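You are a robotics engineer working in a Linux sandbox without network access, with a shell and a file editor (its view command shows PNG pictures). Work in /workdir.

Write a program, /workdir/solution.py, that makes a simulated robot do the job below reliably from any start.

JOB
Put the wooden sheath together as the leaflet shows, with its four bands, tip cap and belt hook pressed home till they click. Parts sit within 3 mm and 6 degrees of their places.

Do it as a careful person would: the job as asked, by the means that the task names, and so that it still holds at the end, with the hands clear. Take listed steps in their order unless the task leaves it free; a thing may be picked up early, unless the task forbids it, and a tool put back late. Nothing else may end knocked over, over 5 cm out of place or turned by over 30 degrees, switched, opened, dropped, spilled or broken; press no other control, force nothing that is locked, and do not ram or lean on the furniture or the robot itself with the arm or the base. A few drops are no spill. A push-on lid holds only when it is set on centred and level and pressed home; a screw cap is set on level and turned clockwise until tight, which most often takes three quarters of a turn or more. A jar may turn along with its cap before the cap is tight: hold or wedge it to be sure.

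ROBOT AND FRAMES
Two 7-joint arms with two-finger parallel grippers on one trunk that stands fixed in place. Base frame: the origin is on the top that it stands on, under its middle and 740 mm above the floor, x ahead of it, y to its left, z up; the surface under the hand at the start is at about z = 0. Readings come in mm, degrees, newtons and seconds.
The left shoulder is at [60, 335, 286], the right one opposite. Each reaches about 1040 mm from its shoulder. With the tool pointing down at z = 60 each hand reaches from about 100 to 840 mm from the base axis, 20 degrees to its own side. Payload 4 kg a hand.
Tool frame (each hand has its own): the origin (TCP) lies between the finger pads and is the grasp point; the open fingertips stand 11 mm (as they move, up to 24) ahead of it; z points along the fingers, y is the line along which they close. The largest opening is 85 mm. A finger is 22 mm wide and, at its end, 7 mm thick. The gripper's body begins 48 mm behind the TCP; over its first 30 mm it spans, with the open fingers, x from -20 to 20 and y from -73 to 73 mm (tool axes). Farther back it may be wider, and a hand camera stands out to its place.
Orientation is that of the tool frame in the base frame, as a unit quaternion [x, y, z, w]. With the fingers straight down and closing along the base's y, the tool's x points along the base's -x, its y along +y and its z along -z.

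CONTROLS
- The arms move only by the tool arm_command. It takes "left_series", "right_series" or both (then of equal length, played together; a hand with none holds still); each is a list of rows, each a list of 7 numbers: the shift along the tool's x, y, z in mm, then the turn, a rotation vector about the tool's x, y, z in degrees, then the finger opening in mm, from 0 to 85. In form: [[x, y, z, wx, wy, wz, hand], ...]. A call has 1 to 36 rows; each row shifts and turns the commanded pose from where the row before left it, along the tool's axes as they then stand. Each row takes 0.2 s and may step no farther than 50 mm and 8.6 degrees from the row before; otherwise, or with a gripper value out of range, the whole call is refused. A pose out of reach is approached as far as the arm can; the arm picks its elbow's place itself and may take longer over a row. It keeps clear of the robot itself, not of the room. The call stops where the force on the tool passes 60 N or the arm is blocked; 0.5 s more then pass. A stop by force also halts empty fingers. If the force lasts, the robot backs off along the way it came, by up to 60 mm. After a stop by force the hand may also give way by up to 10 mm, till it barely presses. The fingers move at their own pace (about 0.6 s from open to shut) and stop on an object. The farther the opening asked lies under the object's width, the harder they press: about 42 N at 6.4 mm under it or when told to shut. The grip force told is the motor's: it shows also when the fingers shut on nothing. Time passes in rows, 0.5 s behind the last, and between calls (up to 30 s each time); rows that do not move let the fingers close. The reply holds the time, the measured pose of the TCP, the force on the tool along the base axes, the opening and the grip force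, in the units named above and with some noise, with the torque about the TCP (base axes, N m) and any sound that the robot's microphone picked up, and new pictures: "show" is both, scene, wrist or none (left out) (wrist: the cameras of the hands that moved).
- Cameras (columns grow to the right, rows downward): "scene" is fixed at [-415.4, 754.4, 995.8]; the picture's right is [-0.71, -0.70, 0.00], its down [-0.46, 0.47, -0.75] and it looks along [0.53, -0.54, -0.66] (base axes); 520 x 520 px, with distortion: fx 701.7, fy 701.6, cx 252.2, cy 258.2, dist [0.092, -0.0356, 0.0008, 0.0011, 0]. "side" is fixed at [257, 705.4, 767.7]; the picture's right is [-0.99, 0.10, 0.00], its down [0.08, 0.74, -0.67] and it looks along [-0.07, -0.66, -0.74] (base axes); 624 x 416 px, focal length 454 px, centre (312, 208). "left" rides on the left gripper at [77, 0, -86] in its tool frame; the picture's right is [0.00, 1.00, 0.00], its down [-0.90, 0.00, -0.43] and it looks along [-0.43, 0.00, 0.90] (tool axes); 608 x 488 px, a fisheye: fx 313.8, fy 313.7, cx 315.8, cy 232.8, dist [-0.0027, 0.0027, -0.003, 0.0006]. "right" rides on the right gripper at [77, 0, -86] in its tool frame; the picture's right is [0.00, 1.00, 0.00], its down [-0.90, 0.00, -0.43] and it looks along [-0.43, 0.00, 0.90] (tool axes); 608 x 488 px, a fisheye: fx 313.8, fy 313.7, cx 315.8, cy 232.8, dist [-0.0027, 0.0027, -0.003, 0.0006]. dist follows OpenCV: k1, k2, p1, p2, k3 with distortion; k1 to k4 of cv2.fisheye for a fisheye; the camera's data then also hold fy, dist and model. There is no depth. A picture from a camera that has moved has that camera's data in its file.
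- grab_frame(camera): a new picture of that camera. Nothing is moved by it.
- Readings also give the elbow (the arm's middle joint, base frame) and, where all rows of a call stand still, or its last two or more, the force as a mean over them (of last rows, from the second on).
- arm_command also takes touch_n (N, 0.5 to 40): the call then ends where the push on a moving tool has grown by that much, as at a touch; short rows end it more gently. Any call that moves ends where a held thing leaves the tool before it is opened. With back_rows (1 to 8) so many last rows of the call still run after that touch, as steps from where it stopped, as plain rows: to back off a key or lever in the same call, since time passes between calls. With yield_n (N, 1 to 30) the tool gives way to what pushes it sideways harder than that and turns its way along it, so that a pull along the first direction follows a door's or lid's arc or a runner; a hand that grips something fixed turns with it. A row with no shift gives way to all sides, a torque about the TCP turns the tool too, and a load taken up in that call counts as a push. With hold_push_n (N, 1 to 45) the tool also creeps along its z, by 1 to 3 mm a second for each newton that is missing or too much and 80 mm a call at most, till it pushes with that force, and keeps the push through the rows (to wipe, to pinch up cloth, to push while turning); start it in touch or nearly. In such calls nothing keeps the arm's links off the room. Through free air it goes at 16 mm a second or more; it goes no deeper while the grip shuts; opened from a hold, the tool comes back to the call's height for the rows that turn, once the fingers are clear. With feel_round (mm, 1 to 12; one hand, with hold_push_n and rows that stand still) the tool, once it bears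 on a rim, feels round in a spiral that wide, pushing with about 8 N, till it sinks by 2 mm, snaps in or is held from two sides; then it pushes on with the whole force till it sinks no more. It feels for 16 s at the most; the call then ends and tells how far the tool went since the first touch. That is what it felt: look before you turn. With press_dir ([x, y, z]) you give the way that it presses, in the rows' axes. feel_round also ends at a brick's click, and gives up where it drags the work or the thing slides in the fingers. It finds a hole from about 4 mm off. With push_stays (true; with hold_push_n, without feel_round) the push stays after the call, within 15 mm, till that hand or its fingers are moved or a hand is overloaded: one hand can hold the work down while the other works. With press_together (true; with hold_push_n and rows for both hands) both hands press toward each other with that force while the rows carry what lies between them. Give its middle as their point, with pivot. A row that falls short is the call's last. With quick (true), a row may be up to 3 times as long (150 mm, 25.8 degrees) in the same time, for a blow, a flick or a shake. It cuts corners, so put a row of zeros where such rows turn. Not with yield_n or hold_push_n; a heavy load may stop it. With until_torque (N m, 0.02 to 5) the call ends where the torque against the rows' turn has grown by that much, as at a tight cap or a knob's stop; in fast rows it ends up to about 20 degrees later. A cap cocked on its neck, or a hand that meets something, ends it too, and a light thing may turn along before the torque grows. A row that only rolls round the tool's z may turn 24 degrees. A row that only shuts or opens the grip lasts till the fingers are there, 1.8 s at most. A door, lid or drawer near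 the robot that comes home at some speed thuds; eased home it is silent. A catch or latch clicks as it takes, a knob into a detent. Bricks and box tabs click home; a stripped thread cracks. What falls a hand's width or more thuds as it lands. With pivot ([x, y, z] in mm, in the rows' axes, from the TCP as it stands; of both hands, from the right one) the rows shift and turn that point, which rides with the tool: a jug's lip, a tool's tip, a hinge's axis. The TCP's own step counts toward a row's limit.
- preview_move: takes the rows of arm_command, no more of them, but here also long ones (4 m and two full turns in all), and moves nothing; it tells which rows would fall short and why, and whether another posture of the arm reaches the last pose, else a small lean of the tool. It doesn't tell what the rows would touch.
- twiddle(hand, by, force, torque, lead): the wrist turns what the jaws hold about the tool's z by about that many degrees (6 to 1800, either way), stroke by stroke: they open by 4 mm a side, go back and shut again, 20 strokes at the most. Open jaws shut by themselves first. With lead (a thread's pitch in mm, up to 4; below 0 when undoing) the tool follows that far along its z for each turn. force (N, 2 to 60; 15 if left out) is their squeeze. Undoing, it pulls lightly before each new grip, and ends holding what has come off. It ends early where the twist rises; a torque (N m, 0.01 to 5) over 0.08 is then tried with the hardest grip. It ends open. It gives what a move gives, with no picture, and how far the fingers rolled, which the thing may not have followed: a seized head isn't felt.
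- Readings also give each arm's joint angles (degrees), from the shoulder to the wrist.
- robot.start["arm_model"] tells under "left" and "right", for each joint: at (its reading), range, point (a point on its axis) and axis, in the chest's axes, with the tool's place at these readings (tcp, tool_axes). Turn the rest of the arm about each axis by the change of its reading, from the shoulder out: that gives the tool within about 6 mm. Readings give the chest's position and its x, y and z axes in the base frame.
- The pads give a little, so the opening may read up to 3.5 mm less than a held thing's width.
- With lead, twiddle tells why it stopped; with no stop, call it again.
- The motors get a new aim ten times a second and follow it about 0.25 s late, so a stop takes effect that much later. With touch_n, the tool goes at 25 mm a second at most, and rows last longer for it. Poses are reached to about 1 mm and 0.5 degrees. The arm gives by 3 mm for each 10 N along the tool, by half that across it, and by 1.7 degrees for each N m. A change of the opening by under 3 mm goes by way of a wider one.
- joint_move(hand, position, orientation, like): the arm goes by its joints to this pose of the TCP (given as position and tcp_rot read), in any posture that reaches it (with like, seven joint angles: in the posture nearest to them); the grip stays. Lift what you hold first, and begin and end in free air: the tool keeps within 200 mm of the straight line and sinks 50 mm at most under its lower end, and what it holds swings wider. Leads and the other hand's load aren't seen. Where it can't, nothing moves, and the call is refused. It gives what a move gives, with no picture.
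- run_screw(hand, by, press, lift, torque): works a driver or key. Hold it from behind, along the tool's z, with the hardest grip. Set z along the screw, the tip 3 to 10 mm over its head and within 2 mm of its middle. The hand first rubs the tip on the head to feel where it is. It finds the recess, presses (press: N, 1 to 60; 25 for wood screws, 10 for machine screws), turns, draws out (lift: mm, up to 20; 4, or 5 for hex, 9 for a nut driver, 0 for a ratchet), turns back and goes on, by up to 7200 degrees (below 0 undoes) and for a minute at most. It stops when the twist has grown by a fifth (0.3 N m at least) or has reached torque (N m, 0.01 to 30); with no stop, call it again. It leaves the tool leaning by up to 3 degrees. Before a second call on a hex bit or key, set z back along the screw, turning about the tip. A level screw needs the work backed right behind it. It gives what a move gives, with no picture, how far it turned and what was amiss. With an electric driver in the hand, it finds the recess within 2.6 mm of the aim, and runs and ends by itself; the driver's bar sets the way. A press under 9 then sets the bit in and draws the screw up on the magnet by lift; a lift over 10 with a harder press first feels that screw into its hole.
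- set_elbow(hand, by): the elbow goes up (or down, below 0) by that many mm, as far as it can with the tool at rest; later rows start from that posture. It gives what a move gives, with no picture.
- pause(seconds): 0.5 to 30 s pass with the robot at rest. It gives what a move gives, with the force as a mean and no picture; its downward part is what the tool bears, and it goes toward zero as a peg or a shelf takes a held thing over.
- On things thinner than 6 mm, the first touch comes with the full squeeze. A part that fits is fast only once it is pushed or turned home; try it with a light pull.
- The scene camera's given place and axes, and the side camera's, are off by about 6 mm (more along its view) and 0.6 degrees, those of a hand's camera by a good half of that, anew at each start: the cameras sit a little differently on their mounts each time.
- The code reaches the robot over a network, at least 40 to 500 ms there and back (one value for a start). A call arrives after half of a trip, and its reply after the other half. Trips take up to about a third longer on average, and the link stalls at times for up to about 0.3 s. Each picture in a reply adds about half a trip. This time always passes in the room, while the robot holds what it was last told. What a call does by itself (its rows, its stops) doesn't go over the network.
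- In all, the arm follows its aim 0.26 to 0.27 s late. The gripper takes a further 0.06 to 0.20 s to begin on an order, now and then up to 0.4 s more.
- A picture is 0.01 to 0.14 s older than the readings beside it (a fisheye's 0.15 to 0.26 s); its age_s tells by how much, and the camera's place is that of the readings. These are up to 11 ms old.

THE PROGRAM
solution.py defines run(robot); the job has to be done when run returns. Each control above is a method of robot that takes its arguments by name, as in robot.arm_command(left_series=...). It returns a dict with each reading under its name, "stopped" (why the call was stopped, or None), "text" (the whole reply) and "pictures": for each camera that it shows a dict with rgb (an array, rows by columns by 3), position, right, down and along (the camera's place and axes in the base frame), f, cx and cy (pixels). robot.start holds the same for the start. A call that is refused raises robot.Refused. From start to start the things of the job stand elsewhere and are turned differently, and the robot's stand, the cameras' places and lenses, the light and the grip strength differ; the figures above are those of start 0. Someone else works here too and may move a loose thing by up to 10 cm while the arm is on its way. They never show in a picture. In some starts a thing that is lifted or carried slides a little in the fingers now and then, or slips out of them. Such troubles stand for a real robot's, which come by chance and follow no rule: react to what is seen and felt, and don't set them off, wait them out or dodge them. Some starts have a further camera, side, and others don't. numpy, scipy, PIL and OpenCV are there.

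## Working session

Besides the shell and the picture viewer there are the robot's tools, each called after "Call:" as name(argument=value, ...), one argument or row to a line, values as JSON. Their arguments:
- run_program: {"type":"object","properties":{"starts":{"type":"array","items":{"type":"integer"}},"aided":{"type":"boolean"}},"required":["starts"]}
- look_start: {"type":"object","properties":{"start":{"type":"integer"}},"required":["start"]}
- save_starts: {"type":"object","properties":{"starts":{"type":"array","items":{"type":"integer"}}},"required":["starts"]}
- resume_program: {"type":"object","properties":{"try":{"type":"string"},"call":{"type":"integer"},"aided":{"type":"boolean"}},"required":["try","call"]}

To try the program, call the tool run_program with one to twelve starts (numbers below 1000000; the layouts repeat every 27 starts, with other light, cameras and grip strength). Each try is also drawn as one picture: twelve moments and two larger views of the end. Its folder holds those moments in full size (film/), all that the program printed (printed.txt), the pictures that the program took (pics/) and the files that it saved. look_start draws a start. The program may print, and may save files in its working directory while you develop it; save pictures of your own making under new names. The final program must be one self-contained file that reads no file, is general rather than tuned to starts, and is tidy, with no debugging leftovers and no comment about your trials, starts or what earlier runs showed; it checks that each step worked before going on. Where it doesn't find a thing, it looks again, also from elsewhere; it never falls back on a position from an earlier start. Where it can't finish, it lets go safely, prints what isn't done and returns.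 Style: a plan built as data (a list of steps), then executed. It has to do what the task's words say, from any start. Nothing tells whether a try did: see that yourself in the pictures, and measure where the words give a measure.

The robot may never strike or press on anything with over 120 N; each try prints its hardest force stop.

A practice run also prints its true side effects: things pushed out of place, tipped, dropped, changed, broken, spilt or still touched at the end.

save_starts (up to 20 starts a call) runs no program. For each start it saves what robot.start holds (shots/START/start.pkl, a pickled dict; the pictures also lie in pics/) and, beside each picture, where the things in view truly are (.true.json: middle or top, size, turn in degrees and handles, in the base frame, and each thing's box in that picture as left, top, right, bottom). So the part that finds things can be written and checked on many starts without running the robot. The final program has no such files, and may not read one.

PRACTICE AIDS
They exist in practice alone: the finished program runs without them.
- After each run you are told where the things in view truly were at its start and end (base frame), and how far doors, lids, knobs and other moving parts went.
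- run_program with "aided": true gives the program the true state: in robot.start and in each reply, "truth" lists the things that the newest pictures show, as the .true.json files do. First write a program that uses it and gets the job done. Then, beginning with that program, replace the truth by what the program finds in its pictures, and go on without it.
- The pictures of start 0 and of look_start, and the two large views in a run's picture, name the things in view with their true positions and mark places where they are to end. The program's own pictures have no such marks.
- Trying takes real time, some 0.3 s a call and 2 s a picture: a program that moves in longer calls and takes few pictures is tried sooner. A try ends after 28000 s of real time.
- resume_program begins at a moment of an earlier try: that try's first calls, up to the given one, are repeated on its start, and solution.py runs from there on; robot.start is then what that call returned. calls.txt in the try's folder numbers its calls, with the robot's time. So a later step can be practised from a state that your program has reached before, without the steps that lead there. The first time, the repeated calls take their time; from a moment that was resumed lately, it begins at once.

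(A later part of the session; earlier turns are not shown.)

Call:
run_program(
  starts=[186,187,188,189,190,191,192,193,194,195,196,197],
)

```text
start 186: the program ran to its end; ended at 1104 s after 738 calls; force stops 0; side effects: none; picture: runs/041_start186/film.png
truly, at the start (base frame, mm): sheath back middle [233.0, 5.0, 6.0], turned -105.0 degrees; carved sheath front middle [324.0, -23.0, 9.0], turned -90.0 degrees; sheath peg middle [269.0, 226.0, 8.0], turned 166.0 degrees; sheath peg middle [326.0, 240.0, 8.0], turned 36.0 degrees; sheath peg middle [157.0, 49.0, 8.0], turned -166.0 degrees; brass band middle [192.0, -358.0, 16.0], turned 88.0 degrees; brass band middle [96.0, -157.0, 15.0], turned -70.0 degrees; brass band middle [239.0, -275.0, 14.0], turned -82.0 degrees; brass band middle [299.0, -234.0, 13.0], turned -128.0 degrees; brass tip cap middle [263.0, -422.0, 12.0], turned 91.0 degrees; belt hook middle [335.0, 380.0, 14.0], turned 170.0 degrees; sheath leaflet middle [554.0, 38.0, 133.0], turned -108.0 degrees
truly, at the end (base frame, mm): sheath back middle [340.0, 43.0, 8.0], turned 0.0 degrees; carved sheath front middle [340.0, 43.0, 22.0], turned -92.0 degrees; brass band middle [334.0, 130.0, 16.0], turned 0.0 degrees; brass band middle [333.0, 65.0, 15.0], turned 2.0 degrees; brass band middle [331.0, 0.0, 14.0], turned 178.0 degrees; brass band middle [330.0, -60.0, 13.0], turned -1.0 degrees; brass tip cap middle [328.0, -125.0, 13.0], turned 2.0 degrees; belt hook middle [335.0, 164.0, 37.0], turned -92.0 degrees; sheath leaflet middle [554.0, 38.0, 133.0], turned -108.0 degrees
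The sheath is put together.
cpu 27 heard snap@431 snap@509 snap@579 snap@650 snap@700 snap@730

start 187: the program ran to its end; ended at 1267 s after 681 calls; force stops 0; side effects: none; picture: runs/041_start187/film.png
truly, at the start (base frame, mm): sheath back middle [237.0, -2.0, 6.0], turned -103.0 degrees; carved sheath front middle [340.0, -17.0, 9.0], turned -91.0 degrees; sheath peg middle [161.0, -10.0, 8.0], turned -77.0 degrees; sheath peg middle [163.0, -40.0, 8.0], turned 44.0 degrees; sheath peg middle [241.0, -2.0, 19.0], turned 169.0 degrees; brass band middle [327.0, -377.0, 16.0], turned 71.0 degrees; brass band middle [209.0, -247.0, 15.0], turned -62.0 degrees; brass band middle [158.0, -356.0, 14.0], turned -76.0 degrees; brass band middle [351.0, -265.0, 13.0], turned -144.0 degrees; brass tip cap middle [197.0, -421.0, 12.0], turned 97.0 degrees; belt hook middle [261.0, 315.0, 14.0], turned 113.0 degrees; sheath leaflet middle [503.0, 58.0, 133.0], turned -92.0 degrees
truly, at the end (base frame, mm): sheath back middle [336.0, -17.0, 7.0], turned -9.0 degrees; carved sheath front middle [336.0, -17.0, 22.0], turned -91.0 degrees; brass band middle [330.0, 69.0, 16.0], turned -11.0 degrees; brass band middle [329.0, 4.0, 15.0], turned -174.0 degrees; brass band middle [328.0, -61.0, 14.0], turned -174.0 degrees; brass band middle [327.0, -121.0, 13.0], turned -7.0 degrees; brass tip cap middle [327.0, -186.0, 13.0], turned -2.0 degrees; belt hook middle [330.0, 104.0, 37.0], turned -91.0 degrees; sheath leaflet middle [503.0, 58.0, 133.0], turned -92.0 degrees
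The sheath is put together.
cpu 25 heard snap@403 snap@476 snap@545 snap@593 snap@641 snap@673

start 188: the program ran to its end; ended at 1339 s after 911 calls; force stops 0; side effects: none; picture: runs/041_start188/film.png
truly, at the start (base frame, mm): sheath back middle [626.0, 72.0, 6.0], turned 169.0 degrees; carved sheath front middle [558.0, -63.0, 9.0], turned -168.0 degrees; sheath peg middle [715.0, 220.0, 8.0], turned -117.0 degrees; sheath peg middle [650.0, 143.0, 8.0], turned 136.0 degrees; sheath peg middle [684.0, 101.0, 19.0], turned 130.0 degrees; sheath peg middle [666.0, 216.0, 8.0], turned 58.0 degrees; brass band middle [293.0, -21.0, 16.0], turned 10.0 degrees; brass band middle [334.0, 104.0, 15.0], turned -167.0 degrees; brass band middle [263.0, 153.0, 14.0], turned 162.0 degrees; brass band middle [330.0, 38.0, 13.0], turned 133.0 degrees; brass tip cap middle [291.0, -97.0, 12.0], turned -35.0 degrees; belt hook middle [811.0, -26.0, 14.0], turned -4.0 degrees; sheath leaflet middle [593.0, -270.0, 133.0], turned 179.0 degrees
truly, at the end (base frame, mm): sheath back middle [560.0, 179.0, 8.0], turned -175.0 degrees; carved sheath front middle [560.0, 178.0, 22.0], turned 108.0 degrees; brass band middle [595.0, 99.0, 16.0], turned 180.0 degrees; brass band middle [574.0, 161.0, 15.0], turned 30.0 degrees; brass band middle [553.0, 223.0, 14.0], turned 25.0 degrees; brass band middle [534.0, 279.0, 13.0], turned 23.0 degrees; brass tip cap middle [513.0, 341.0, 13.0], turned 28.0 degrees; belt hook middle [606.0, 66.0, 37.0], turned 108.0 degrees; sheath leaflet middle [593.0, -270.0, 133.0], turned 179.0 degrees
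slide band 3 on: the right arm was stopped on its way
slide tip cap on: the left arm was stopped on its way
put the belt hook in: the right arm was stopped on its way
put the belt hook in: no way was found to move the belt hook
The sheath is put together.
cpu 32 heard snap@379 snap@450 snap@574 snap@635 snap@786 snap@902

start 189: the program ran to its end; ended at 1161 s after 778 calls; force stops 0; side effects: none; picture: runs/041_start189/film.png
truly, at the start (base frame, mm): sheath back middle [226.0, 129.0, 6.0], turned -103.0 degrees; carved sheath front middle [353.0, 75.0, 9.0], turned -89.0 degrees; sheath peg middle [38.0, 203.0, 8.0], turned -44.0 degrees; sheath peg middle [145.0, 79.0, 8.0], turned -145.0 degrees; sheath peg middle [244.0, 305.0, 3.0], turned -151.0 degrees; sheath peg middle [215.0, 176.0, 19.0], turned 76.0 degrees; brass band middle [380.0, -199.0, 16.0], turned 70.0 degrees; brass band middle [229.0, -82.0, 15.0], turned -101.0 degrees; brass band middle [100.0, -129.0, 14.0], turned -100.0 degrees; brass band middle [269.0, -124.0, 13.0], turned -116.0 degrees; brass tip cap middle [188.0, -330.0, 12.0], turned 101.0 degrees; belt hook middle [436.0, 366.0, 14.0], turned 112.0 degrees; sheath leaflet middle [564.0, 93.0, 133.0], turned -81.0 degrees
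truly, at the end (base frame, mm): sheath back middle [381.0, 106.0, 7.0], turned -172.0 degrees; carved sheath front middle [381.0, 106.0, 22.0], turned -88.0 degrees; brass band middle [371.0, 192.0, 16.0], turned -171.0 degrees; brass band middle [373.0, 127.0, 15.0], turned -4.0 degrees; brass band middle [375.0, 62.0, 14.0], turned -173.0 degrees; brass band middle [376.0, 2.0, 13.0], turned -175.0 degrees; brass tip cap middle [378.0, -63.0, 13.0], turned 0.0 degrees; belt hook middle [370.0, 226.0, 37.0], turned -88.0 degrees; sheath leaflet middle [564.0, 93.0, 133.0], turned -81.0 degrees
put peg 4 in: no way was found to move the peg
The sheath is put together.
cpu 36 heard snap@434 snap@499 snap@572 snap@624 snap@738 snap@770

start 190: the program ran to its end; ended at 1202 s after 826 calls; force stops 0; side effects: none; picture: runs/041_start190/film.png
truly, at the start (base frame, mm): sheath back middle [626.0, 72.0, 6.0], turned 165.0 degrees; carved sheath front middle [580.0, -32.0, 9.0], turned 175.0 degrees; sheath peg middle [825.0, 47.0, 8.0], turned -152.0 degrees; sheath peg middle [617.0, 131.0, 8.0], turned -155.0 degrees; sheath peg middle [843.0, -71.0, 8.0], turned 103.0 degrees; sheath peg middle [801.0, 271.0, 8.0], turned -99.0 degrees; brass band middle [313.0, -83.0, 16.0], turned 13.0 degrees; brass band middle [389.0, 159.0, 15.0], turned -160.0 degrees; brass band middle [278.0, 33.0, 14.0], turned 173.0 degrees; brass band middle [386.0, 59.0, 13.0], turned 126.0 degrees; brass tip cap middle [170.0, 109.0, 12.0], turned 25.0 degrees; belt hook middle [693.0, 246.0, 14.0], turned -134.0 degrees; sheath leaflet middle [733.0, -240.0, 133.0], turned -170.0 degrees
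truly, at the end (base frame, mm): sheath back middle [485.0, 179.0, 7.0], turned 15.0 degrees; carved sheath front middle [485.0, 179.0, 22.0], turned 109.0 degrees; brass band middle [521.0, 99.0, 16.0], turned 15.0 degrees; brass band middle [500.0, 161.0, 15.0], turned -157.0 degrees; brass band middle [478.0, 222.0, 14.0], turned -156.0 degrees; brass band middle [458.0, 279.0, 13.0], turned 13.0 degrees; brass tip cap middle [437.0, 340.0, 12.0], turned -2.0 degrees; belt hook middle [532.0, 67.0, 37.0], turned 109.0 degrees; sheath leaflet middle [733.0, -240.0, 133.0], turned -170.0 degrees
lay the front on the pegs: the front is not where it was
The sheath is put together.
cpu 26 heard snap@429 snap@489 snap@548 snap@609 snap@741 snap@775

start 191: the program ran to its end; ended at 1046 s after 717 calls; force stops 0; side effects: none; picture: runs/041_start191/film.png
truly, at the start (base frame, mm): sheath back middle [229.0, 141.0, 6.0], turned -103.0 degrees; carved sheath front middle [333.0, 79.0, 9.0], turned -91.0 degrees; sheath peg middle [230.0, 487.0, 8.0], turned -44.0 degrees; sheath peg middle [80.0, 160.0, 8.0], turned 35.0 degrees; sheath peg middle [279.0, 341.0, 8.0], turned -22.0 degrees; sheath peg middle [153.0, 118.0, 8.0], turned -122.0 degrees; brass band middle [346.0, -225.0, 16.0], turned 101.0 degrees; brass band middle [82.0, -99.0, 15.0], turned -71.0 degrees; brass band middle [163.0, -195.0, 14.0], turned -78.0 degrees; brass band middle [282.0, -124.0, 13.0], turned -109.0 degrees; brass tip cap middle [382.0, -315.0, 12.0], turned 89.0 degrees; belt hook middle [369.0, 294.0, 14.0], turned 134.0 degrees; sheath leaflet middle [535.0, -15.0, 133.0], turned -91.0 degrees
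truly, at the end (base frame, mm): sheath back middle [358.0, 61.0, 7.0], turned -67.0 degrees; carved sheath front middle [358.0, 61.0, 22.0], turned -91.0 degrees; brass band middle [353.0, 148.0, 16.0], turned -78.0 degrees; brass band middle [351.0, 83.0, 15.0], turned -52.0 degrees; brass band middle [350.0, 18.0, 14.0], turned -44.0 degrees; brass band middle [348.0, -42.0, 13.0], turned -133.0 degrees; brass tip cap middle [347.0, -107.0, 13.0], turned -178.0 degrees; belt hook middle [354.0, 182.0, 37.0], turned -92.0 degrees; sheath leaflet middle [535.0, -15.0, 133.0], turned -91.0 degrees
The sheath is put together.
cpu 24 heard snap@380 snap@457 snap@536 snap@587 snap@678 snap@709

start 192: the program ran to its end; ended at 1137 s after 758 calls; force stops 0; side effects: none; picture: runs/041_start192/film.png
truly, at the start (base frame, mm): sheath back middle [231.0, 85.0, 6.0], turned -106.0 degrees; carved sheath front middle [332.0, 62.0, 9.0], turned -92.0 degrees; sheath peg middle [357.0, 288.0, 8.0], turned -124.0 degrees; sheath peg middle [157.0, 240.0, 8.0], turned 22.0 degrees; sheath peg middle [223.0, 287.0, 8.0], turned 39.0 degrees; sheath peg middle [416.0, 189.0, 8.0], turned -178.0 degrees; brass band middle [349.0, -204.0, 16.0], turned 124.0 degrees; brass band middle [255.0, -166.0, 15.0], turned -81.0 degrees; brass band middle [149.0, -106.0, 14.0], turned -83.0 degrees; brass band middle [337.0, -137.0, 13.0], turned -133.0 degrees; brass tip cap middle [154.0, -315.0, 12.0], turned 98.0 degrees; belt hook middle [143.0, 98.0, 14.0], turned -153.0 degrees; sheath leaflet middle [561.0, 133.0, 133.0], turned -95.0 degrees
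truly, at the end (base frame, mm): sheath back middle [359.0, 152.0, 8.0], turned 2.0 degrees; carved sheath front middle [359.0, 152.0, 22.0], turned -91.0 degrees; sheath peg middle [364.0, 84.0, 14.0], turned -121.0 degrees; sheath peg middle [335.0, 84.0, 14.0], turned 51.0 degrees; sheath peg middle [334.0, 281.0, 14.0], turned -43.0 degrees; sheath peg middle [375.0, 280.0, 14.0], turned -169.0 degrees; brass band middle [353.0, 238.0, 16.0], turned 2.0 degrees; brass band middle [352.0, 173.0, 15.0], turned 175.0 degrees; brass band middle [350.0, 108.0, 14.0], turned 176.0 degrees; brass band middle [349.0, 48.0, 13.0], turned 2.0 degrees; brass tip cap middle [348.0, -17.0, 12.0], turned 13.0 degrees; belt hook middle [354.0, 272.0, 37.0], turned -92.0 degrees; sheath leaflet middle [561.0, 133.0, 133.0], turned -95.0 degrees
The sheath is put together.
cpu 26 heard snap@396 snap@467 snap@539 snap@597 snap@717 snap@750

start 193: the program ran to its end; ended at 1055 s after 702 calls; force stops 0; side effects: none; picture: runs/041_start193/film.png
truly, at the start (base frame, mm): sheath back middle [223.0, 62.0, 6.0], turned -102.0 degrees; carved sheath front middle [329.0, -3.0, 9.0], turned -92.0 degrees; sheath peg middle [391.0, 9.0, 8.0], turned -70.0 degrees; sheath peg middle [100.0, 171.0, 8.0], turned -126.0 degrees; sheath peg middle [293.0, 404.0, 8.0], turned 83.0 degrees; sheath peg middle [436.0, 247.0, 8.0], turned -95.0 degrees; brass band middle [291.0, -320.0, 16.0], turned 64.0 degrees; brass band middle [217.0, -190.0, 15.0], turned -122.0 degrees; brass band middle [189.0, -341.0, 14.0], turned -48.0 degrees; brass band middle [306.0, -235.0, 13.0], turned -143.0 degrees; brass tip cap middle [182.0, -437.0, 12.0], turned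 121.0 degrees; belt hook middle [140.0, 376.0, 14.0], turned -19.0 degrees; sheath leaflet middle [543.0, -21.0, 133.0], turned -88.0 degrees
truly, at the end (base frame, mm): sheath back middle [378.0, 43.0, 7.0], turned -18.0 degrees; carved sheath front middle [378.0, 43.0, 22.0], turned -90.0 degrees; brass band middle [371.0, 130.0, 16.0], turned -41.0 degrees; brass band middle [371.0, 65.0, 15.0], turned -162.0 degrees; brass band middle [371.0, 0.0, 14.0], turned -171.0 degrees; brass band middle [371.0, -60.0, 13.0], turned -171.0 degrees; brass tip cap middle [371.0, -125.0, 13.0], turned -178.0 degrees; belt hook middle [371.0, 164.0, 37.0], turned -90.0 degrees; sheath leaflet middle [543.0, -21.0, 133.0], turned -88.0 degrees
The sheath is put together.
cpu 28 heard snap@385 snap@449 snap@517 snap@587 snap@637 snap@694

start 194: the program ran to its end; ended at 1380 s after 962 calls; force stops 0; side effects: none; picture: runs/041_start194/film.png
truly, at the start (base frame, mm): sheath back middle [227.0, 26.0, 6.0], turned -101.0 degrees; carved sheath front middle [345.0, 16.0, 9.0], turned -99.0 degrees; sheath peg middle [193.0, 188.0, 19.0], turned 121.0 degrees; sheath peg middle [175.0, 290.0, 8.0], turned -109.0 degrees; sheath peg middle [132.0, 27.0, 8.0], turned 91.0 degrees; sheath peg middle [142.0, 79.0, 8.0], turned -14.0 degrees; brass band middle [386.0, -281.0, 16.0], turned 67.0 degrees; brass band middle [70.0, -243.0, 15.0], turned -112.0 degrees; brass band middle [293.0, -312.0, 14.0], turned -77.0 degrees; brass band middle [194.0, -193.0, 13.0], turned -122.0 degrees; brass tip cap middle [279.0, -371.0, 12.0], turned 72.0 degrees; belt hook middle [129.0, 121.0, 14.0], turned 150.0 degrees; sheath leaflet middle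 [544.0, 63.0, 133.0], turned -87.0 degrees
truly, at the end (base frame, mm): sheath back middle [375.0, 21.0, 8.0], turned 3.0 degrees; carved sheath front middle [375.0, 21.0, 22.0], turned -91.0 degrees; brass band middle [369.0, 108.0, 16.0], turned 3.0 degrees; brass band middle [368.0, 43.0, 15.0], turned 166.0 degrees; brass band middle [367.0, -22.0, 14.0], turned 175.0 degrees; brass band middle [366.0, -82.0, 13.0], turned 156.0 degrees; brass tip cap middle [365.0, -147.0, 12.0], turned 163.0 degrees; belt hook middle [370.0, 142.0, 37.0], turned -91.0 degrees; sheath leaflet middle [544.0, 63.0, 133.0], turned -87.0 degrees
put peg 4 in: the right arm was stopped on its way
slide band 3 on: the right arm was stopped on its way
put the belt hook in: the belt hook is not where it was
The sheath is put together.
cpu 31 heard snap@427 snap@507 snap@772 snap@843 snap@895 snap@954

start 195: the program ran to its end; ended at 1373 s after 830 calls; force stops 0; side effects: none; picture: runs/041_start195/film.png
truly, at the start (base frame, mm): sheath back middle [646.0, 81.0, 6.0], turned 168.0 degrees; carved sheath front middle [583.0, -53.0, 9.0], turned 175.0 degrees; sheath peg middle [570.0, 147.0, 8.0], turned 24.0 degrees; sheath peg middle [738.0, 147.0, 8.0], turned -166.0 degrees; sheath peg middle [832.0, 36.0, 3.0], turned 70.0 degrees; sheath peg middle [818.0, -68.0, 8.0], turned -76.0 degrees; brass band middle [291.0, 8.0, 16.0], turned -29.0 degrees; brass band middle [370.0, 124.0, 15.0], turned 142.0 degrees; brass band middle [256.0, 169.0, 14.0], turned 177.0 degrees; brass band middle [347.0, -76.0, 13.0], turned 97.0 degrees; brass tip cap middle [180.0, 101.0, 12.0], turned 16.0 degrees; belt hook middle [640.0, 200.0, 14.0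], turned 53.0 degrees; sheath leaflet middle [545.0, -254.0, 133.0], turned -171.0 degrees
truly, at the end (base frame, mm): sheath back middle [486.0, 165.0, 7.0], turned -156.0 degrees; carved sheath front middle [486.0, 165.0, 22.0], turned 110.0 degrees; sheath peg middle [483.0, 237.0, 14.0], turned 29.0 degrees; sheath peg middle [456.0, 226.0, 14.0], turned -165.0 degrees; sheath peg middle [519.0, 40.0, 14.0], turned -23.0 degrees; sheath peg middle [557.0, 54.0, 14.0], turned -43.0 degrees; brass band middle [523.0, 87.0, 16.0], turned -157.0 degrees; brass band middle [500.0, 148.0, 15.0], turned 21.0 degrees; brass band middle [478.0, 209.0, 14.0], turned 7.0 degrees; brass band middle [457.0, 265.0, 13.0], turned -161.0 degrees; brass tip cap middle [434.0, 326.0, 12.0], turned -72.0 degrees; belt hook middle [535.0, 54.0, 37.0], turned 110.0 degrees; sheath leaflet middle [545.0, -254.0, 133.0], turned -171.0 degrees
slide tip cap on: the tip cap is not where it was
The sheath is put together.
cpu 33 heard snap@396 snap@473 snap@555 snap@638 snap@787 snap@822

start 196: the program ran to its end; ended at 1564 s after 990 calls; force stops 0; side effects: none; picture: runs/041_start196/film.png
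truly, at the start (base frame, mm): sheath back middle [174.0, -82.0, 6.0], turned -106.0 degrees; carved sheath front middle [269.0, -122.0, 9.0], turned -90.0 degrees; sheath peg middle [251.0, 78.0, 8.0], turned 148.0 degrees; sheath peg middle [260.0, 241.0, 8.0], turned 22.0 degrees; sheath peg middle [334.0, 150.0, 8.0], turned -83.0 degrees; sheath peg middle [99.0, 24.0, 8.0], turned 18.0 degrees; brass band middle [194.0, -383.0, 16.0], turned 92.0 degrees; brass band middle [170.0, -334.0, 15.0], turned -94.0 degrees; brass band middle [126.0, -459.0, 14.0], turned -60.0 degrees; brass band middle [240.0, -338.0, 13.0], turned -138.0 degrees; brass tip cap middle [299.0, -494.0, 12.0], turned 47.0 degrees; belt hook middle [185.0, 295.0, 14.0], turned 37.0 degrees; sheath leaflet middle [482.0, -14.0, 133.0], turned -99.0 degrees
truly, at the end (base frame, mm): sheath back middle [319.0, 58.0, 7.0], turned -10.0 degrees; carved sheath front middle [319.0, 57.0, 22.0], turned 80.0 degrees; brass band middle [312.0, -28.0, 16.0], turned -9.0 degrees; brass band middle [323.0, 36.0, 15.0], turned 170.0 degrees; brass band middle [334.0, 100.0, 14.0], turned 172.0 degrees; brass band middle [344.0, 159.0, 13.0], turned 170.0 degrees; brass tip cap middle [355.0, 223.0, 13.0], turned 171.0 degrees; belt hook middle [306.0, -63.0, 37.0], turned 80.0 degrees; sheath leaflet middle [482.0, -14.0, 133.0], turned -99.0 degrees
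slide tip cap on: the tip cap is not where it was
The sheath is put together.
cpu 30 heard snap@383 snap@478 snap@554 snap@627 snap@755 pop@756 snap@952 snap@982

start 197: the program ran to its end; ended at 1104 s after 784 calls; force stops 0; side effects: none; picture: runs/041_start197/film.png
truly, at the start (base frame, mm): sheath back middle [353.0, -66.0, 6.0], turned -14.0 degrees; carved sheath front middle [388.0, 35.0, 9.0], turned -2.0 degrees; sheath peg middle [193.0, 54.0, 8.0], turned 1.0 degrees; sheath peg middle [253.0, -163.0, 8.0], turned 171.0 degrees; sheath peg middle [161.0, -47.0, 8.0], turned 168.0 degrees; sheath peg middle [389.0, -183.0, 8.0], turned -6.0 degrees; brass band middle [734.0, 76.0, 16.0], turned -139.0 degrees; brass band middle [643.0, -176.0, 15.0], turned 16.0 degrees; brass band middle [726.0, -206.0, 14.0], turned -3.0 degrees; brass band middle [619.0, 19.0, 13.0], turned -17.0 degrees; brass tip cap middle [836.0, 4.0, 12.0], turned 154.0 degrees; belt hook middle [57.0, -117.0, 14.0], turned 16.0 degrees; sheath leaflet middle [425.0, 251.0, 133.0], turned 16.0 degrees
truly, at the end (base frame, mm): sheath back middle [485.0, -182.0, 7.0], turned 124.0 degrees; carved sheath front middle [484.0, -183.0, 22.0], turned 61.0 degrees; brass band middle [449.0, -262.0, 16.0], turned 118.0 degrees; brass band middle [481.0, -205.0, 15.0], turned 46.0 degrees; brass band middle [512.0, -148.0, 14.0], turned -8.0 degrees; brass band middle [541.0, -95.0, 13.0], turned -18.0 degrees; brass tip cap middle [573.0, -39.0, 12.0], turned -26.0 degrees; belt hook middle [433.0, -292.0, 37.0], turned 61.0 degrees; sheath leaflet middle [425.0, 251.0, 133.0], turned 16.0 degrees
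slide band 4 on: the band 4 is not where it was
The sheath is put together.
cpu 31 heard snap@404 snap@482 snap@553 snap@667 snap@742 snap@776
```

```bash
cd /workdir; ls runs/041_start188 | grep -v state_ ; cat dev/f.sh; source dev/f.sh; R=041; grep -n -B4 -A6 TROUBLE runs/041_start188/trace.txt | cut -c1-220 | head -70
```

```text
calls.txt
film
film.png
fits.pkl
pics
printed.txt
solution.py
trace.txt
views.pkl
f () 
{ 
    sed "s/\['head pan[^]]*\]'\]//; s/, 'head pan[^]]*\]'//" runs/${R:-036}_start$1/trace.txt | awk -v a=$2 -v b=$3 '{ if (match($0,/@[0-9]+/)) n=substr($0,RSTART+1,RLENGTH-1)+0; else if ($1 ~ /^[0-9]+$/) n=$1+0 } n>=a && n<=b' | cut -c1-165
}
show () 
{ 
    grep -B$3 -A$4 -m$5 "$2" runs/${R:-036}_start$1/trace.txt | sed "s/'head pan[^]]*\]'//" | grep -v "settle\|recognise" | cut -c1-160
}
232-      470 r [276.6 147.5  27.8] F [-0.1 -0.6  0.6] T [0 1 1] w 64.5 touch 
233-      settle x2 [ 0.6 -0.1 -0.2] [-0.2 -0.1  0.2]
234-  put_down @475 right lean 25 w48 open 64 cost 0.0 at [240.0  13.9  25.7] yaw -90
235-      478 r [212.9  62.5  69.6] F [ 0.8  0.1 -0.8] T [-1  1  0] w 0.1  ['row 3 (right hand): the held thing left the tool']
236:  TROUBLE the right arm was stopped on its way @478
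237-  free_hands @478 
238-== slide band 3 on @483 t=692 cpu=22
239-  take_stock @489 ['band 3']
240-    fit#41 confirm sheath support 0.95 d [-0.0  0.2  0.0] [-0.0  0.0  0.0] at [555.8 179.7  16.5] 109.20 
241-      likeness belt hook 0.03
242-      likeness belt hook 0.03
--
333-      settle x1 [-0.1 -0.6 -0.2] [ 0.1 -0.4  0.3]
334-      660 l [285.0 -94.2  28.7] F [-0.7  0.4  0.2] T [ 4 -2  2] w 51.9 touch 
335-      settle x1 [-0.3  0.1 -0.1] [-0.0  0.3 -0.2]
336-      668 l [359.2 304.8 109.7] F [-0.1 -0.6  0.5] T [ 0 -4  0] w 0.0  ['row 14 (left hand): the held thing left the tool']
337:  TROUBLE the left arm was stopped on its way @668
338-  free_hands @668 
339-== slide tip cap on @673 t=993 cpu=25
340-  take_stock @679 ['tip cap']
341-    fit#54 confirm sheath support 0.89 d [0.3 0.1 0.0] [-0.0  0.0  0.0] at [557.5 177.7  16.5] 108.40 
342-      likeness belt hook 0.04
343-      likeness belt hook 0.04
--
420-      settle x2 [-0.4 -0.1 -0.2] [-0.3  0.1  0.2]
421-      803 r [794.7 -24.3  38.9] F [ 0.1  0.7 -0.8] T [-1  6 -4] w 34.4 touch 
422-      settle x1 [ 0.0 -0.4 -0.8] [ 0.2  0.1 -0.2]
423-      810 r [705.5  76.9  97.2] F [ 0.6  0.7 -0.1] T [ 3  4 -2] w 0.0  ['row 6 (right hand): the held thing left the tool']
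424:  TROUBLE the right arm was stopped on its way @810
425-  free_hands @810 
426-== put the belt hook in @815 t=1201 cpu=28
427-    fit#64 confirm sheath support 0.92 d [-1.3 -0.4  0.0] [-0.0 -0.0  0.2] at [560.2 178.5  16.5] 108.39 
428-      likeness belt hook 0.02
429-      likeness belt hook 0.02
430-    home [1, 1, 1, 1, 1]    seats [0.0 0.0 0.0 0.0 0.0]
431-  take_stock @825 ['belt hook']
432-    recognise belt hook @829 [798.0  68.0  15.0] 0.81 [797.4  67.0  11.2] yaw 38 up 1
433-    recognise belt hook @837 [797.4  67.0  11.2] 0.86 [797.2  67.2  11.2] yaw 38 up 1
434:  TROUBLE no way was found to move the belt hook @837
435-  free_hands @837 
436-  make_room @841 
437-  snatch @841 belt hook
438-      846 l [786.4  61.6  29.2] F [ 0.6  0.3 -0.5] T [-1 -4  0] w 39.9 touch 
439-  stow @849 
440-  put_down @849 left lean -45 w24 open 40 cost 2.4 at [499.4 -23.9  29.7] yaw 150
```

```bash
cd /workdir; grep -n -B22 -A40 "pop" runs/041_start196/trace.txt | cut -c1-200 | head -100
```

```text
405-  let_go @725 right F [ 0.7  1.4 -3.1]
406-== press tip cap home @727 t=1147 cpu=27
407-    fit#62 confirm sheath support 0.86 d [-0.4  0.3 -0.0] [-0.0  0.0  0.1] at [318.3  57.3  16.5] 79.69 
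408-      likeness belt hook 0.02
409-      likeness belt hook 0.02
410-    home [1, 1, 1, 1, 0]    seats [0.0 0.0 0.0 0.0 0.0]
411-  take @734 sheath right lean 25 w49 open 65 cost 1.2 at [326.0  59.1  26.9] yaw 80
412-    fit#63 confirm sheath support 0.72 d [ 0.0 -0.0  0.0] [-0.0 -0.0 -0.1] at [318.3  57.3  16.5] 79.60 
413-      739 r [326.4  59.6  42.9] F [-0.5  0.1 -0.4] T [ 0 -2 -2] w 65.1 touch 
414-      settle x2 [-0.9 -0.4  0.2] [ 0.1 -0.2 -0.1]
415-      742 r [327.2  58.9  27.9] F [-0.7 -0.1  0.2] T [-3  0  0] w 65.1 touch 
416-      settle x1 [-0.4 -0.0 -0.1] [ 0.0  0.2 -0.1]
417-      748 l [357.1 228.3  43.2] F [-0.6  0.0 -0.6] T [ 1  0 -2] w 51.9 touch 
418-      settle x1 [-0.3 -0.3 -0.3] [ 0.0 -0.3  0.1]
419-      750 l [358.2 228.7  29.3] F [-0.2  0.3 -0.2] T [ 0 -3  2] w 51.9 touch 
420-      settle x1 [-0.3  0.4 -0.1] [-0.0  0.2 -0.2]
421-  push_home @753 
422-  shove @753 6 from [314.6   0.5  11.0]
423-      754 l [356.6 228.8  28.6] F [ 0.3  1.0 -0.0] T [ 0 -4  1] w 35.6  
424-      755 l [356.2 225.1  28.0] F [0.2 0.6 0.9] T [-5  2 -2] w 35.6 touch ['heard: snap', 'row 11 (left hand): force']
425-  lay_down @755 
426-  let_go @755 left F [0.2 0.6 0.9]
427:      756 l [356.6 224.9  28.8] F [ 0.1 -0.2 -0.1] T [ 1 -2  5] w 47.9  ['heard: pop']
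428-      757 r [326.4  59.3  27.2] F [-1.4  0.0  0.6] T [16 -5 10] w 48.3 touch 
429-      758 r [326.7  59.2  27.2] F [-1.8 -1.5  3.3] T [18 -8 11] w 48.3 touch 
430-  let_go @758 right F [-1.8 -1.5  3.3]
431-== press band 1 home @760 t=1198 cpu=27
432-    fit#64 confirm sheath support 0.81 d [0.6 0.4 0.0] [-0.0 -0.0  0.4] at [318.7  58.1  16.5] 80.04 
433-      likeness belt hook 0.01
434-      likeness belt hook 0.01
435-    home [0, 0, 0, 0, 0]    seats [0.5 0.5 0.5 0.5 0.0]
436-  take @767 sheath right lean 25 w58 open 74 cost 1.6 at [305.0 -61.4  25.3] yaw 80
437-    fit#65 confirm sheath support 0.57 d [ 0.0 -0.0  0.0] [-0.0  0.0 -0.0] at [318.7  58.1  16.5] 80.00 
438-      775 r [305.1 -60.6  41.6] F [ 0.1  0.1 -0.4] T [ 1 -3 -2] w 73.5 touch 
439-      settle x1 [-0.1  0.3  0.1] [ 0.0  0.0 -0.2]
440-      777 r [305.1 -60.9  27.3] F [ 0.4 -0.3 -0.4] T [ 0 -4 -1] w 73.5 touch 
441-      settle x2 [-0.4  0.4 -0.0] [0.0 0.1 0.2]
442-      784 l [312.7 -15.3  39.1] F [-0.2 -0.1 -0.2] T [-1  2  1] w 74.0 touch 
443-      settle x1 [ 0.3  0.5 -0.1] [-0.0  0.4  0.1]
444-      786 l [313.0 -15.1  26.2] F [-0.3 -0.2 -0.4] T [2 2 3] w 74.0 touch 
445-      settle x1 [ 0.0 -0.1  0.0] [-0.2 -0.1  0.1]
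446-  push_home @789 
447-  shove @789 6 from [77.9 -0.6 14.7]
448-      790 l [312.9 -14.9  25.2] F [ 0.8 -0.3 -0.2] T [-6  4  8] w 57.9  
449-      791 l [312.4 -17.4  24.5] F [ 1.6 -0.4 -1.7] T [0 1 4] w 57.9 touch ['row 10 (left hand): force']
450-  shove @791 -3 from [78.1 -0.1 14.1]
451-      792 l [312.4 -17.3  24.5] F [ 0.5  0.2 -0.7] T [ 5 -1 -1] w 57.9  
452-      793 l [312.6 -16.4  24.5] F [ 0.0 -0.4 -0.5] T [-4  1  3] w 57.9 touch ['row 4 (left hand): force']
453-  lay_down @793 
454-  let_go @793 left F [ 0.0 -0.4 -0.5]
455-      795 r [305.3 -61.1  25.3] F [-0.1  0.0  0.2] T [-6 -1  5] w 57.3 touch 
456-      796 r [305.3 -61.1  25.1] F [ 0.1 -1.2  2.6] T [ 1 -1  2] w 57.3 touch 
457-  let_go @796 right F [ 0.1 -1.2  2.6]
458-== press band 2 home @798 t=1260 cpu=27
459-    fit#66 confirm sheath support 0.83 d [-0.5 -0.2  0.0] [-0.0 -0.0 -0.1] at [318.8  57.8  16.5] 80.07 
460-      likeness belt hook 0.02
461-      likeness belt hook 0.02
462-    home [1, 0, 0, 0, 0]    seats [0.0 0.5 0.5 0.0 0.0]
463-  take @805 sheath right lean 25 w53 open 69 cost 1.2 at [316.2   0.9  26.1] yaw 80
464-    fit#67 confirm sheath support 0.67 d [0.0 0.1 0.0] [-0.0  0.0  0.1] at [318.7  57.9  16.5] 80.14 
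465-      813 r [316.9   1.5  41.8] F [-0.2  0.7 -1.2] T [ 3 -3  4] w 69.0 touch 
466-      settle x1 [ 0.2 -0.5 -0.3] [-0.0 -0.1  0.0]
467-      815 r [316.0   1.7  28.3] F [ 0.2  0.2 -0.4] T [-1 -1 -1] w 69.0 touch 
```

```bash
cd /workdir; cat src/80_banding.py
```

```text
# ---------------------------------------------------------------- bands and cap: one hand holds the sheath, the other slides them on

TIP_X, TIP_Z = 335.0, 9.9
CAP_ENTRY_Z = 8.0       # the cap has little play and only the tip's upper edge is rounded to lead it in, so it is aimed low
# For each part: where its origin is when it is home (x, z), how far its leading edge is ahead of that, and where the sheath is held.
BRASS_SEATS = {BANDS[0]: (77.5, 14.2, 7.5, 42), BANDS[1]: (142.5, 13.3, 7.5, 106), BANDS[2]: (207.5, 12.4, 7.5, 166),
               BANDS[3]: (267.5, 11.5, 7.5, 166), CAP: (315.0, 10.6, 0.0, 166)}
BALANCED_X = 106        # held nearer to the mouth than this, the sheath tips in the fingers
WAITING_X = 180.0       # where the first band is left while the sheath is taken anew by its mouth
LIFTS = 14.0, 45.0
BUTT = grip_pose((-16, 0, 0.5), 0, 0, 0)    # the shut fingers, upright behind the mouth


def holder_hold(x):
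    """The hand leans toward the mouth, away from the other one."""
    return Hold(low_corner(x, 1.5, 0, WORK_LEAN, wood_width(x)), wood_width(x))


def stand_costs(bench, room, holder, poses):
    """What it costs to work on the sheath at each of some poses, with this hand holding it and the arms not crossed."""
    needs = [(holder, holder_hold(x).pose, wood_width(x)) for x in (42, 106, 166)] + [(holder, BUTT, 0)] * (not bench.brass[0].home)
    places = [(shape, x, z + 1.5) for shape, (x, z, _, _) in BRASS_SEATS.items()] + [(BANDS[0], TIP_X + 25, TIP_Z + LIFTS[1])]
    needs += [(holder.other, shift(x, 0, z) @ HOLDS[shape][0].pose, HOLDS[shape][0].width) for shape, x, z in places]
    askew = np.abs(wrap(heading(poses) + 90 * holder.side))
    costs = np.where(askew < 50, askew / 100 + np.abs(wrap(heading(poses) - heading(bench.body.pose))) / 150, np.inf)
    for hand, tool, _ in needs:
        able = np.flatnonzero(np.isfinite(costs))
        costs[able[~room.in_reach(hand.side, poses[able] @ tool) | (wrist_of(poses[able] @ tool)[:, 0] < 180)]] = np.inf
    able = np.flatnonzero(np.isfinite(costs))
    costs[able[room.gap(placed(poses[able], thinned(SHEATH.skin, 12))) < -2]] = np.inf
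    for hand, tool, width in needs:
        able = np.flatnonzero(np.isfinite(costs))
        costs[able] += grasp_costs(bench, room, hand, poses[able] @ tool, width)[0] / 3
    return costs + norm(placed(poses, SHEATH.middle[None])[:, 0] - bench.body.middle) / 500


def best_stands(bench, room):
    """The easiest poses for working on the sheath, and what the very best costs."""
    spots, yaws = table_grid((460, 0), 260, 20).reshape(-1, 3), np.arange(-180, 180, 10)
    poses = np.array([shift(*spot) for spot in spots])[:, None] @ np.array([turn(z=yaw) @ SHEATH.rests[0] for yaw in yaws])
    poses = poses.reshape(-1, 4, 4)
    costs = np.min([stand_costs(bench, room, hand, poses) for hand in bench.hands], 0)
    return [poses[i] for i in np.argsort(costs)[:8] if costs[i] < costs.min() + 0.3], costs.min()


def clear_stand(bench):
    """Move one thing out of the best place for working on the sheath; tells whether that could be done."""
    for pose in best_stands(bench, bench.room(bare=True))[0][:1]:
        line = placed(pose, [(x, 0, 0) for x in range(-30, 440, 15)])
        in_the_way = [thing for thing in bench.loose() if thing is not bench.body and gap_to(thing, line) < 65]
        return any(move_away(bench, thing, line, 75) for thing in sorted(in_the_way, key=lambda thing: gap_to(thing, line)))
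    return False


def holder_of(bench):
    """The hand on the side of the sheath's mouth."""
    return bench.hands[int(heading(bench.body.pose) > 0)]


def cost_here(bench):
    return stand_costs(bench, bench.room(bench.body), holder_of(bench), bench.body.pose[None])[0]


def choose_stand(bench):
    """Carry the sheath to where both hands can work on it, unless it lies about as well already.

    Till a band is on, it would come apart in a fall; so if a good place is free from the start, the bare back goes there.
    """
    body = bench.body
    locate(bench, body)
    poses, cost = best_stands(bench, bench.room(body))
    bench.stand_chosen = body.shape is BACK     # which is not insisted on if it goes wrong
    if cost_here(bench) > cost + 0.8 and (body.shape is SHEATH or cost < 2.5):
        carry(bench, body, poses)
    bench.stand_chosen = True


def find_holder(bench):
    """The hand that is to hold the sheath, once that lies where both hands can work on it and has been looked over."""
    for _ in range(5):
        look_over(bench)
        if bench.stand_chosen and np.isfinite(cost_here(bench)):
            return holder_of(bench)
        choose_stand(bench)
        if np.isinf(cost_here(bench)) and not clear_stand(bench):
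            break
    raise Trouble("no place was found where both hands can work on the sheath")


def grasp_at(bench, hand, thing, hold):
    """The grasp of a thing where it lies on the table, be it the sheath or a part on it."""
    costs, openings = grasp_costs(bench, bench.room(bench.body), hand, (thing.pose @ hold.pose)[None], hold.width)
    return Grasp(hand, hold, thing.pose, openings[0], costs[0])


def place_on_sheath(bench, part):
    return (inverse(bench.body.pose) @ part.pose)[:3, 3]


def slide(bench, worker, x, z, y=0.0, **how):
    """Move the held part to a place on the sheath; tells whether it was stopped."""
    return worker.move(bench.body.pose @ shift(x, y, z) @ inverse(worker.load.seat), **how)


def check_loads(bench):
    if not all(hand.has_load() for hand in bench.hands if hand.load):
        raise Trouble("something slipped out of the fingers")


def slide_along(bench, worker, x, z):
    """Slide the held part along the sheath; where it catches on an edge, back off and try a little to the side."""
    part = worker.load
    way = np.sign(x - place_on_sheath(bench, part)[0])
    for dy, dz in ((0, 0), (0, 1), (0, -1.2), (1, 0.5), (-1, 0.5), (0, -2.4), (0, 2), (2, 0), (-2, 0), (0, -3.6), (0, 3.5)):
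        if dy or dz:
            slide(bench, worker, place_on_sheath(bench, part)[0] - 4 * way, z + dz, dy, step=2)
        stopped = slide(bench, worker, x, z + dz, dy, step=5, touch_n=5)
        check_loads(bench)
        if (x - place_on_sheath(bench, part)[0]) * way < (1 if stopped else 5):
            return
    raise Trouble(f"the {part.shape.name} is stuck on the sheath")


def shove(bench, worker, force):
    """Push the held part toward the mouth till it resists with this force, or pull if that is below 0; tells whether it resisted."""
    worker.ease()
    way = -np.sign(force) * bench.body.pose[:3, 0]
    stopped = worker.move(shift(*(1.3 * abs(force) + (10 if force > 0 else 3)) * way) @ worker.tool, 0.8, touch_n=abs(force))
    check_loads(bench)
    return bool(stopped)


def push_home(bench, worker):
    """Press the held part against its seat till it clicks; one that may or may not have come loose need only stand a light pull."""
    part, rig, clicks = worker.load, bench.rig, bench.rig.clicks
    x, z, _, _ = BRASS_SEATS[part.shape]
    if place_on_sheath(bench, part)[0] > x + 9:
        slide_along(bench, worker, x + 4, z)
    for force in (6, 9):
        if rig.clicks == clicks:
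            shove(bench, worker, force)
        if bench.hears_fast(part, clicks) or (part.clicked and shove(bench, worker, -3)):
            part.clicked, part.home, part.tried = True, True, rig.clicks == clicks
            return
        if part.shape is CAP and place_on_sheath(bench, part)[0] < x - 10:
            worker.move(shift(*65 * bench.body.pose[:3, 0]) @ worker.tool, 5, touch_n=10)
            raise Trouble("the tip cap has missed the tip")


def on_sheath(bench, part, margin=10.0):
    if part not in bench.brass:
        return False
    x, y, z = place_on_sheath(bench, part)
    return 60 < x < TIP_X - margin and abs(y) < 10 and abs(z - 12) < 10


def leave_on_sheath(bench, worker):
    part = worker.load
    x, z, _, _ = BRASS_SEATS[part.shape]
    let_go(worker, worker.width + 12, bench.body)
    part.seat = shift(x if part.home else max(part.seat[0, 3], x), 0, z)


def lay_down(bench):
    """Lower the sheath gently to where it lay, together with a loose part that a hand may hold on it, and draw both hands clear."""
    body, worker = bench.body, bench.body.carrier.other
    if worker.load and worker.load.home:
        leave_on_sheath(bench, worker)
    hands = [hand for hand in bench.hands if hand.load is body or on_sheath(bench, hand.load)]
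    floor = 1.8 if any(hand.load is not body for hand in hands) else rest_height(bench, body)
    back = np.clip((body.carrier.grasp.pose - body.pose)[:2, 3], -10, 10)
    for aside, stop, step in ((back, floor + 4, 6.0), ((0, 0), floor - 1, 0.7)):
        gripped_at = placed(inverse(body.pose), body.carrier.tool[:3, 3])[0]
        move = np.r_[aside, min(stop - placed(body.pose, (gripped_at, 0, 0))[2], -0.01)]
        steps = np.linspace(0, move, int(np.ceil(norm(move) / step)) + 1)[1:]
        if bench.rig.play({hand: np.array([shift(*each) @ hand.tool for each in steps]) for hand in hands}, touch_n=7):
            break
    body.ride(None)
    for hand in sorted(hands, key=lambda hand: hand.load is body):
        if hand.load is body:
            let_go(hand, hand.width + 12)
        else:
            leave_on_sheath(bench, hand)
    body.pose = shift(*body.pose[:2, 3], floor) @ turn(z=heading(body.pose))
    rise_together(bench, [hand for hand in bench.hands if hand in hands or not hand.load], HOVER, 12)


def rise_together(bench, hands, by, step):
    heights = np.linspace(0, by, int(np.ceil(by / step)) + 1)[1:]
    bench.rig.play({hand: np.array([shift(z=z) @ hand.tool for z in heights]) for hand in hands}, still=1)


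def thread(bench, part):
    """Bring a band or the cap over the tip of the lifted sheath, and home if the holding hand leaves room for that."""
    body = bench.body
    locate(bench, part)
    holder = find_holder(bench)
    if not all(earlier.home for earlier in bench.brass[:bench.brass.index(part)]):
        return
    worker, hold = holder.other, HOLDS[part.shape][0]
    x, z, lead, held_at = BRASS_SEATS[part.shape]
    ends = [Grasp(hand, each, part.pose, cost=0.0 if (hand, each) == (worker, hold) else np.inf)
            for hand, each in itertools.product(bench.hands, HOLDS[part.shape])]
    fetch(bench, part, ends)
    before_tip = shift(TIP_X + lead + 12, 0, TIP_Z)
    bench.hover(worker, shift(z=LIFTS[1]) @ body.pose @ before_tip @ hold.pose)
    room = bench.room(body)
    low = shift(z=LIFTS[0]) @ body.pose @ before_tip
    clear = room.gap(placed(low, part.shape.skin)) > 3 and min(room.hand_gaps(low @ hold.pose, hold.width, hold.width)) > 3
    take(bench, body, grasp_at(bench, holder, body, holder_hold(max(held_at, BALANCED_X))))
    lift(holder, LIFTS[0] if clear else LIFTS[1])
    if worker.move(body.pose @ before_tip @ inverse(part.seat), 10, still=1, touch_n=5):
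        raise Trouble(f"the {part.shape.name} met something before the tip")
    views = [holder.picture(), worker.picture()]
    look_in_hand(bench, holder, views)
    look_in_hand(bench, worker, views[1:])
    entry = TIP_Z if lead else CAP_ENTRY_Z
    worker.settle(body.pose @ shift(TIP_X + lead + 4, 0, entry) @ inverse(part.seat), step=5)
    slide_along(bench, worker, TIP_X + lead - 8, entry)
    if lead:
        slide_along(bench, worker, TIP_X + lead - 16, z + 0.3)
    if held_at < BALANCED_X:
        bench.squared = False
        slide_along(bench, worker, WAITING_X, z + 0.3)
    else:
        push_home(bench, worker)
    lay_down(bench)


def take_both(bench, part, held_at, height):
    """Take hold of the sheath and of a part that is on it, and lift them; gives the hand that has the part."""
    body, holder = bench.body, find_holder(bench)
    worker, hold = holder.other, HOLDS[part.shape][0]
    if part.carrier is not body:
        raise Trouble(f"the {part.shape.name} is not on the sheath")
    take(bench, body, grasp_at(bench, holder, body, holder_hold(held_at)))
    worker.grasp = grasp_at(bench, worker, part, hold)
    worker.opening = worker.grasp.opening
    bench.hover(worker, worker.grasp.tool)
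    close_on(bench, worker, part, hold)
    part.ride(worker)
    worker.load, worker.gripped = part, worker.width
    rise_together(bench, bench.hands, height, min(height / 2, 6))
    check_loads(bench)
    return worker


def square_halves(bench):
    """The front has some play on its pegs, and the first band holds only where the halves lie flush.

    So that band is pressed home while the halves are free to slide, and butt with their mouth against the other hand's fingers.
    """
    body, band = bench.body, bench.brass[0]
    x, z, _, held_at = BRASS_SEATS[band.shape]
    worker = take_both(bench, band, held_at, 1.5)
    if place_on_sheath(bench, band)[0] > x + 6:
        slide_along(bench, worker, x + 4, z)
    holder, butt = worker.other, body.pose @ BUTT
    let_go(holder, holder.width + 12, worker)
    holder.rise(HOVER, 12)
    holder.opening = 0.0
    if holder.move(shift(z=HOVER) @ butt, 15, still=2) or holder.move(butt, 5, touch_n=4):
        raise Trouble("the fingers met something behind the sheath's mouth")
    push_home(bench, worker)
    body.pose = body.pose @ shift(place_on_sheath(bench, band)[0] - x)
    bench.squared = True
    lay_down(bench)


def press(bench, part):
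    """Press home a part that is on the sheath; one that will not click is taken off again."""
    x, z, _, held_at = BRASS_SEATS[part.shape]
    worker = take_both(bench, part, held_at, 1.5)
    push_home(bench, worker)
    if not part.home:
        slide_along(bench, worker, max(x + 4, WAITING_X), z)
    lay_down(bench)
    if not part.home:
        take_off(bench, part)


def take_off(bench, part):
    """A part fits only one way round, which does not show; so put it aside, to be threaded the next way."""
    _, z, lead, held_at = BRASS_SEATS[part.shape]
    worker = take_both(bench, part, max(held_at, BALANCED_X), LIFTS[1])
    slide_along(bench, worker, TIP_X + lead + 15, z)
    lay_down(bench)
    stow(bench, worker)
    part.pose = part.pose @ part.shape.looks[-1 - part.turnings % 2]
    part.clicked, part.turnings = False, part.turnings + 1


def brass_along(view, pose, xs):
    """How much the sheath's top looks like brass at some places along it: yellower than the wood, or white with a glint."""
    heights = np.interp(xs, (77, 325), (29.5, 22))
    strip = placed(pose, [np.c_[xs, np.full(len(xs), y), heights] for y in range(-10, 11, 2)])
    tones = [view.sample(np.ascontiguousarray(tone), strip) for tone in view.tones]
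    red, yellow, light = (tone - np.median(tone[:, xs < 300]) for tone in tones)
    brass = np.maximum(ramp(yellow, 0.04, 0.16), ramp(red, -0.04, -0.1) * ramp(light, 0, 0.1) * grown(ramp(yellow, 0.1, 0.2), 12))
    return closed(brass.astype(np.float32), 3).mean(0)


def look_over(bench):
    """Find where along the sheath each brass part is, and whether the hook stands in its slot."""
    body, view, xs = bench.body, look_at_body(bench), np.arange(50, 400, 0.5)
    brass = brass_along(view, body.pose, xs)
    for part in [part for part in bench.brass[::-1] if part.carrier is body]:
        (x, z, lead, _), half = BRASS_SEATS[part.shape], round(np.ptp(part.shape.points[:, 0]))
        match = np.convolve(brass, np.r_[np.full(6, -1 / 12), np.full(2 * half + 1, 0.5 / half), np.full(6, -1 / 12)], "same")
        places = xs - part.shape.middle[0]
        likely = 0.17 * (np.abs(places - x - 0.5) < 1.6)        # where glints blur a part's ends, its seat is the best guess
        best = np.where((places > x - 4) & (places - lead < TIP_X), match + likely, 0).argmax()
        if match[best] > 0.25:
            brass[max(best - half, 0):] = 0
            part.home = part.home and (part.tried or places[best] < x + 3)
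            part.seat = shift(x if part.home else max(places[best] - 0.5, x), 0, z)
        elif not part.home:
            part.lose()
    hook = bench.hook
    right, high = (likeness(view, HOOK, shift(z=z) @ body.pose @ HOOK_SEAT, 1)[0] for z in (0, 8))
    if hook.carrier is body and right < (0.2 if hook.home else max(high, 0.3)):
        hook.lose()
    elif hook.lost and right > max(high, 0.65):
        hook.carrier, hook.seat, hook.lost = body, HOOK_SEAT, False
```

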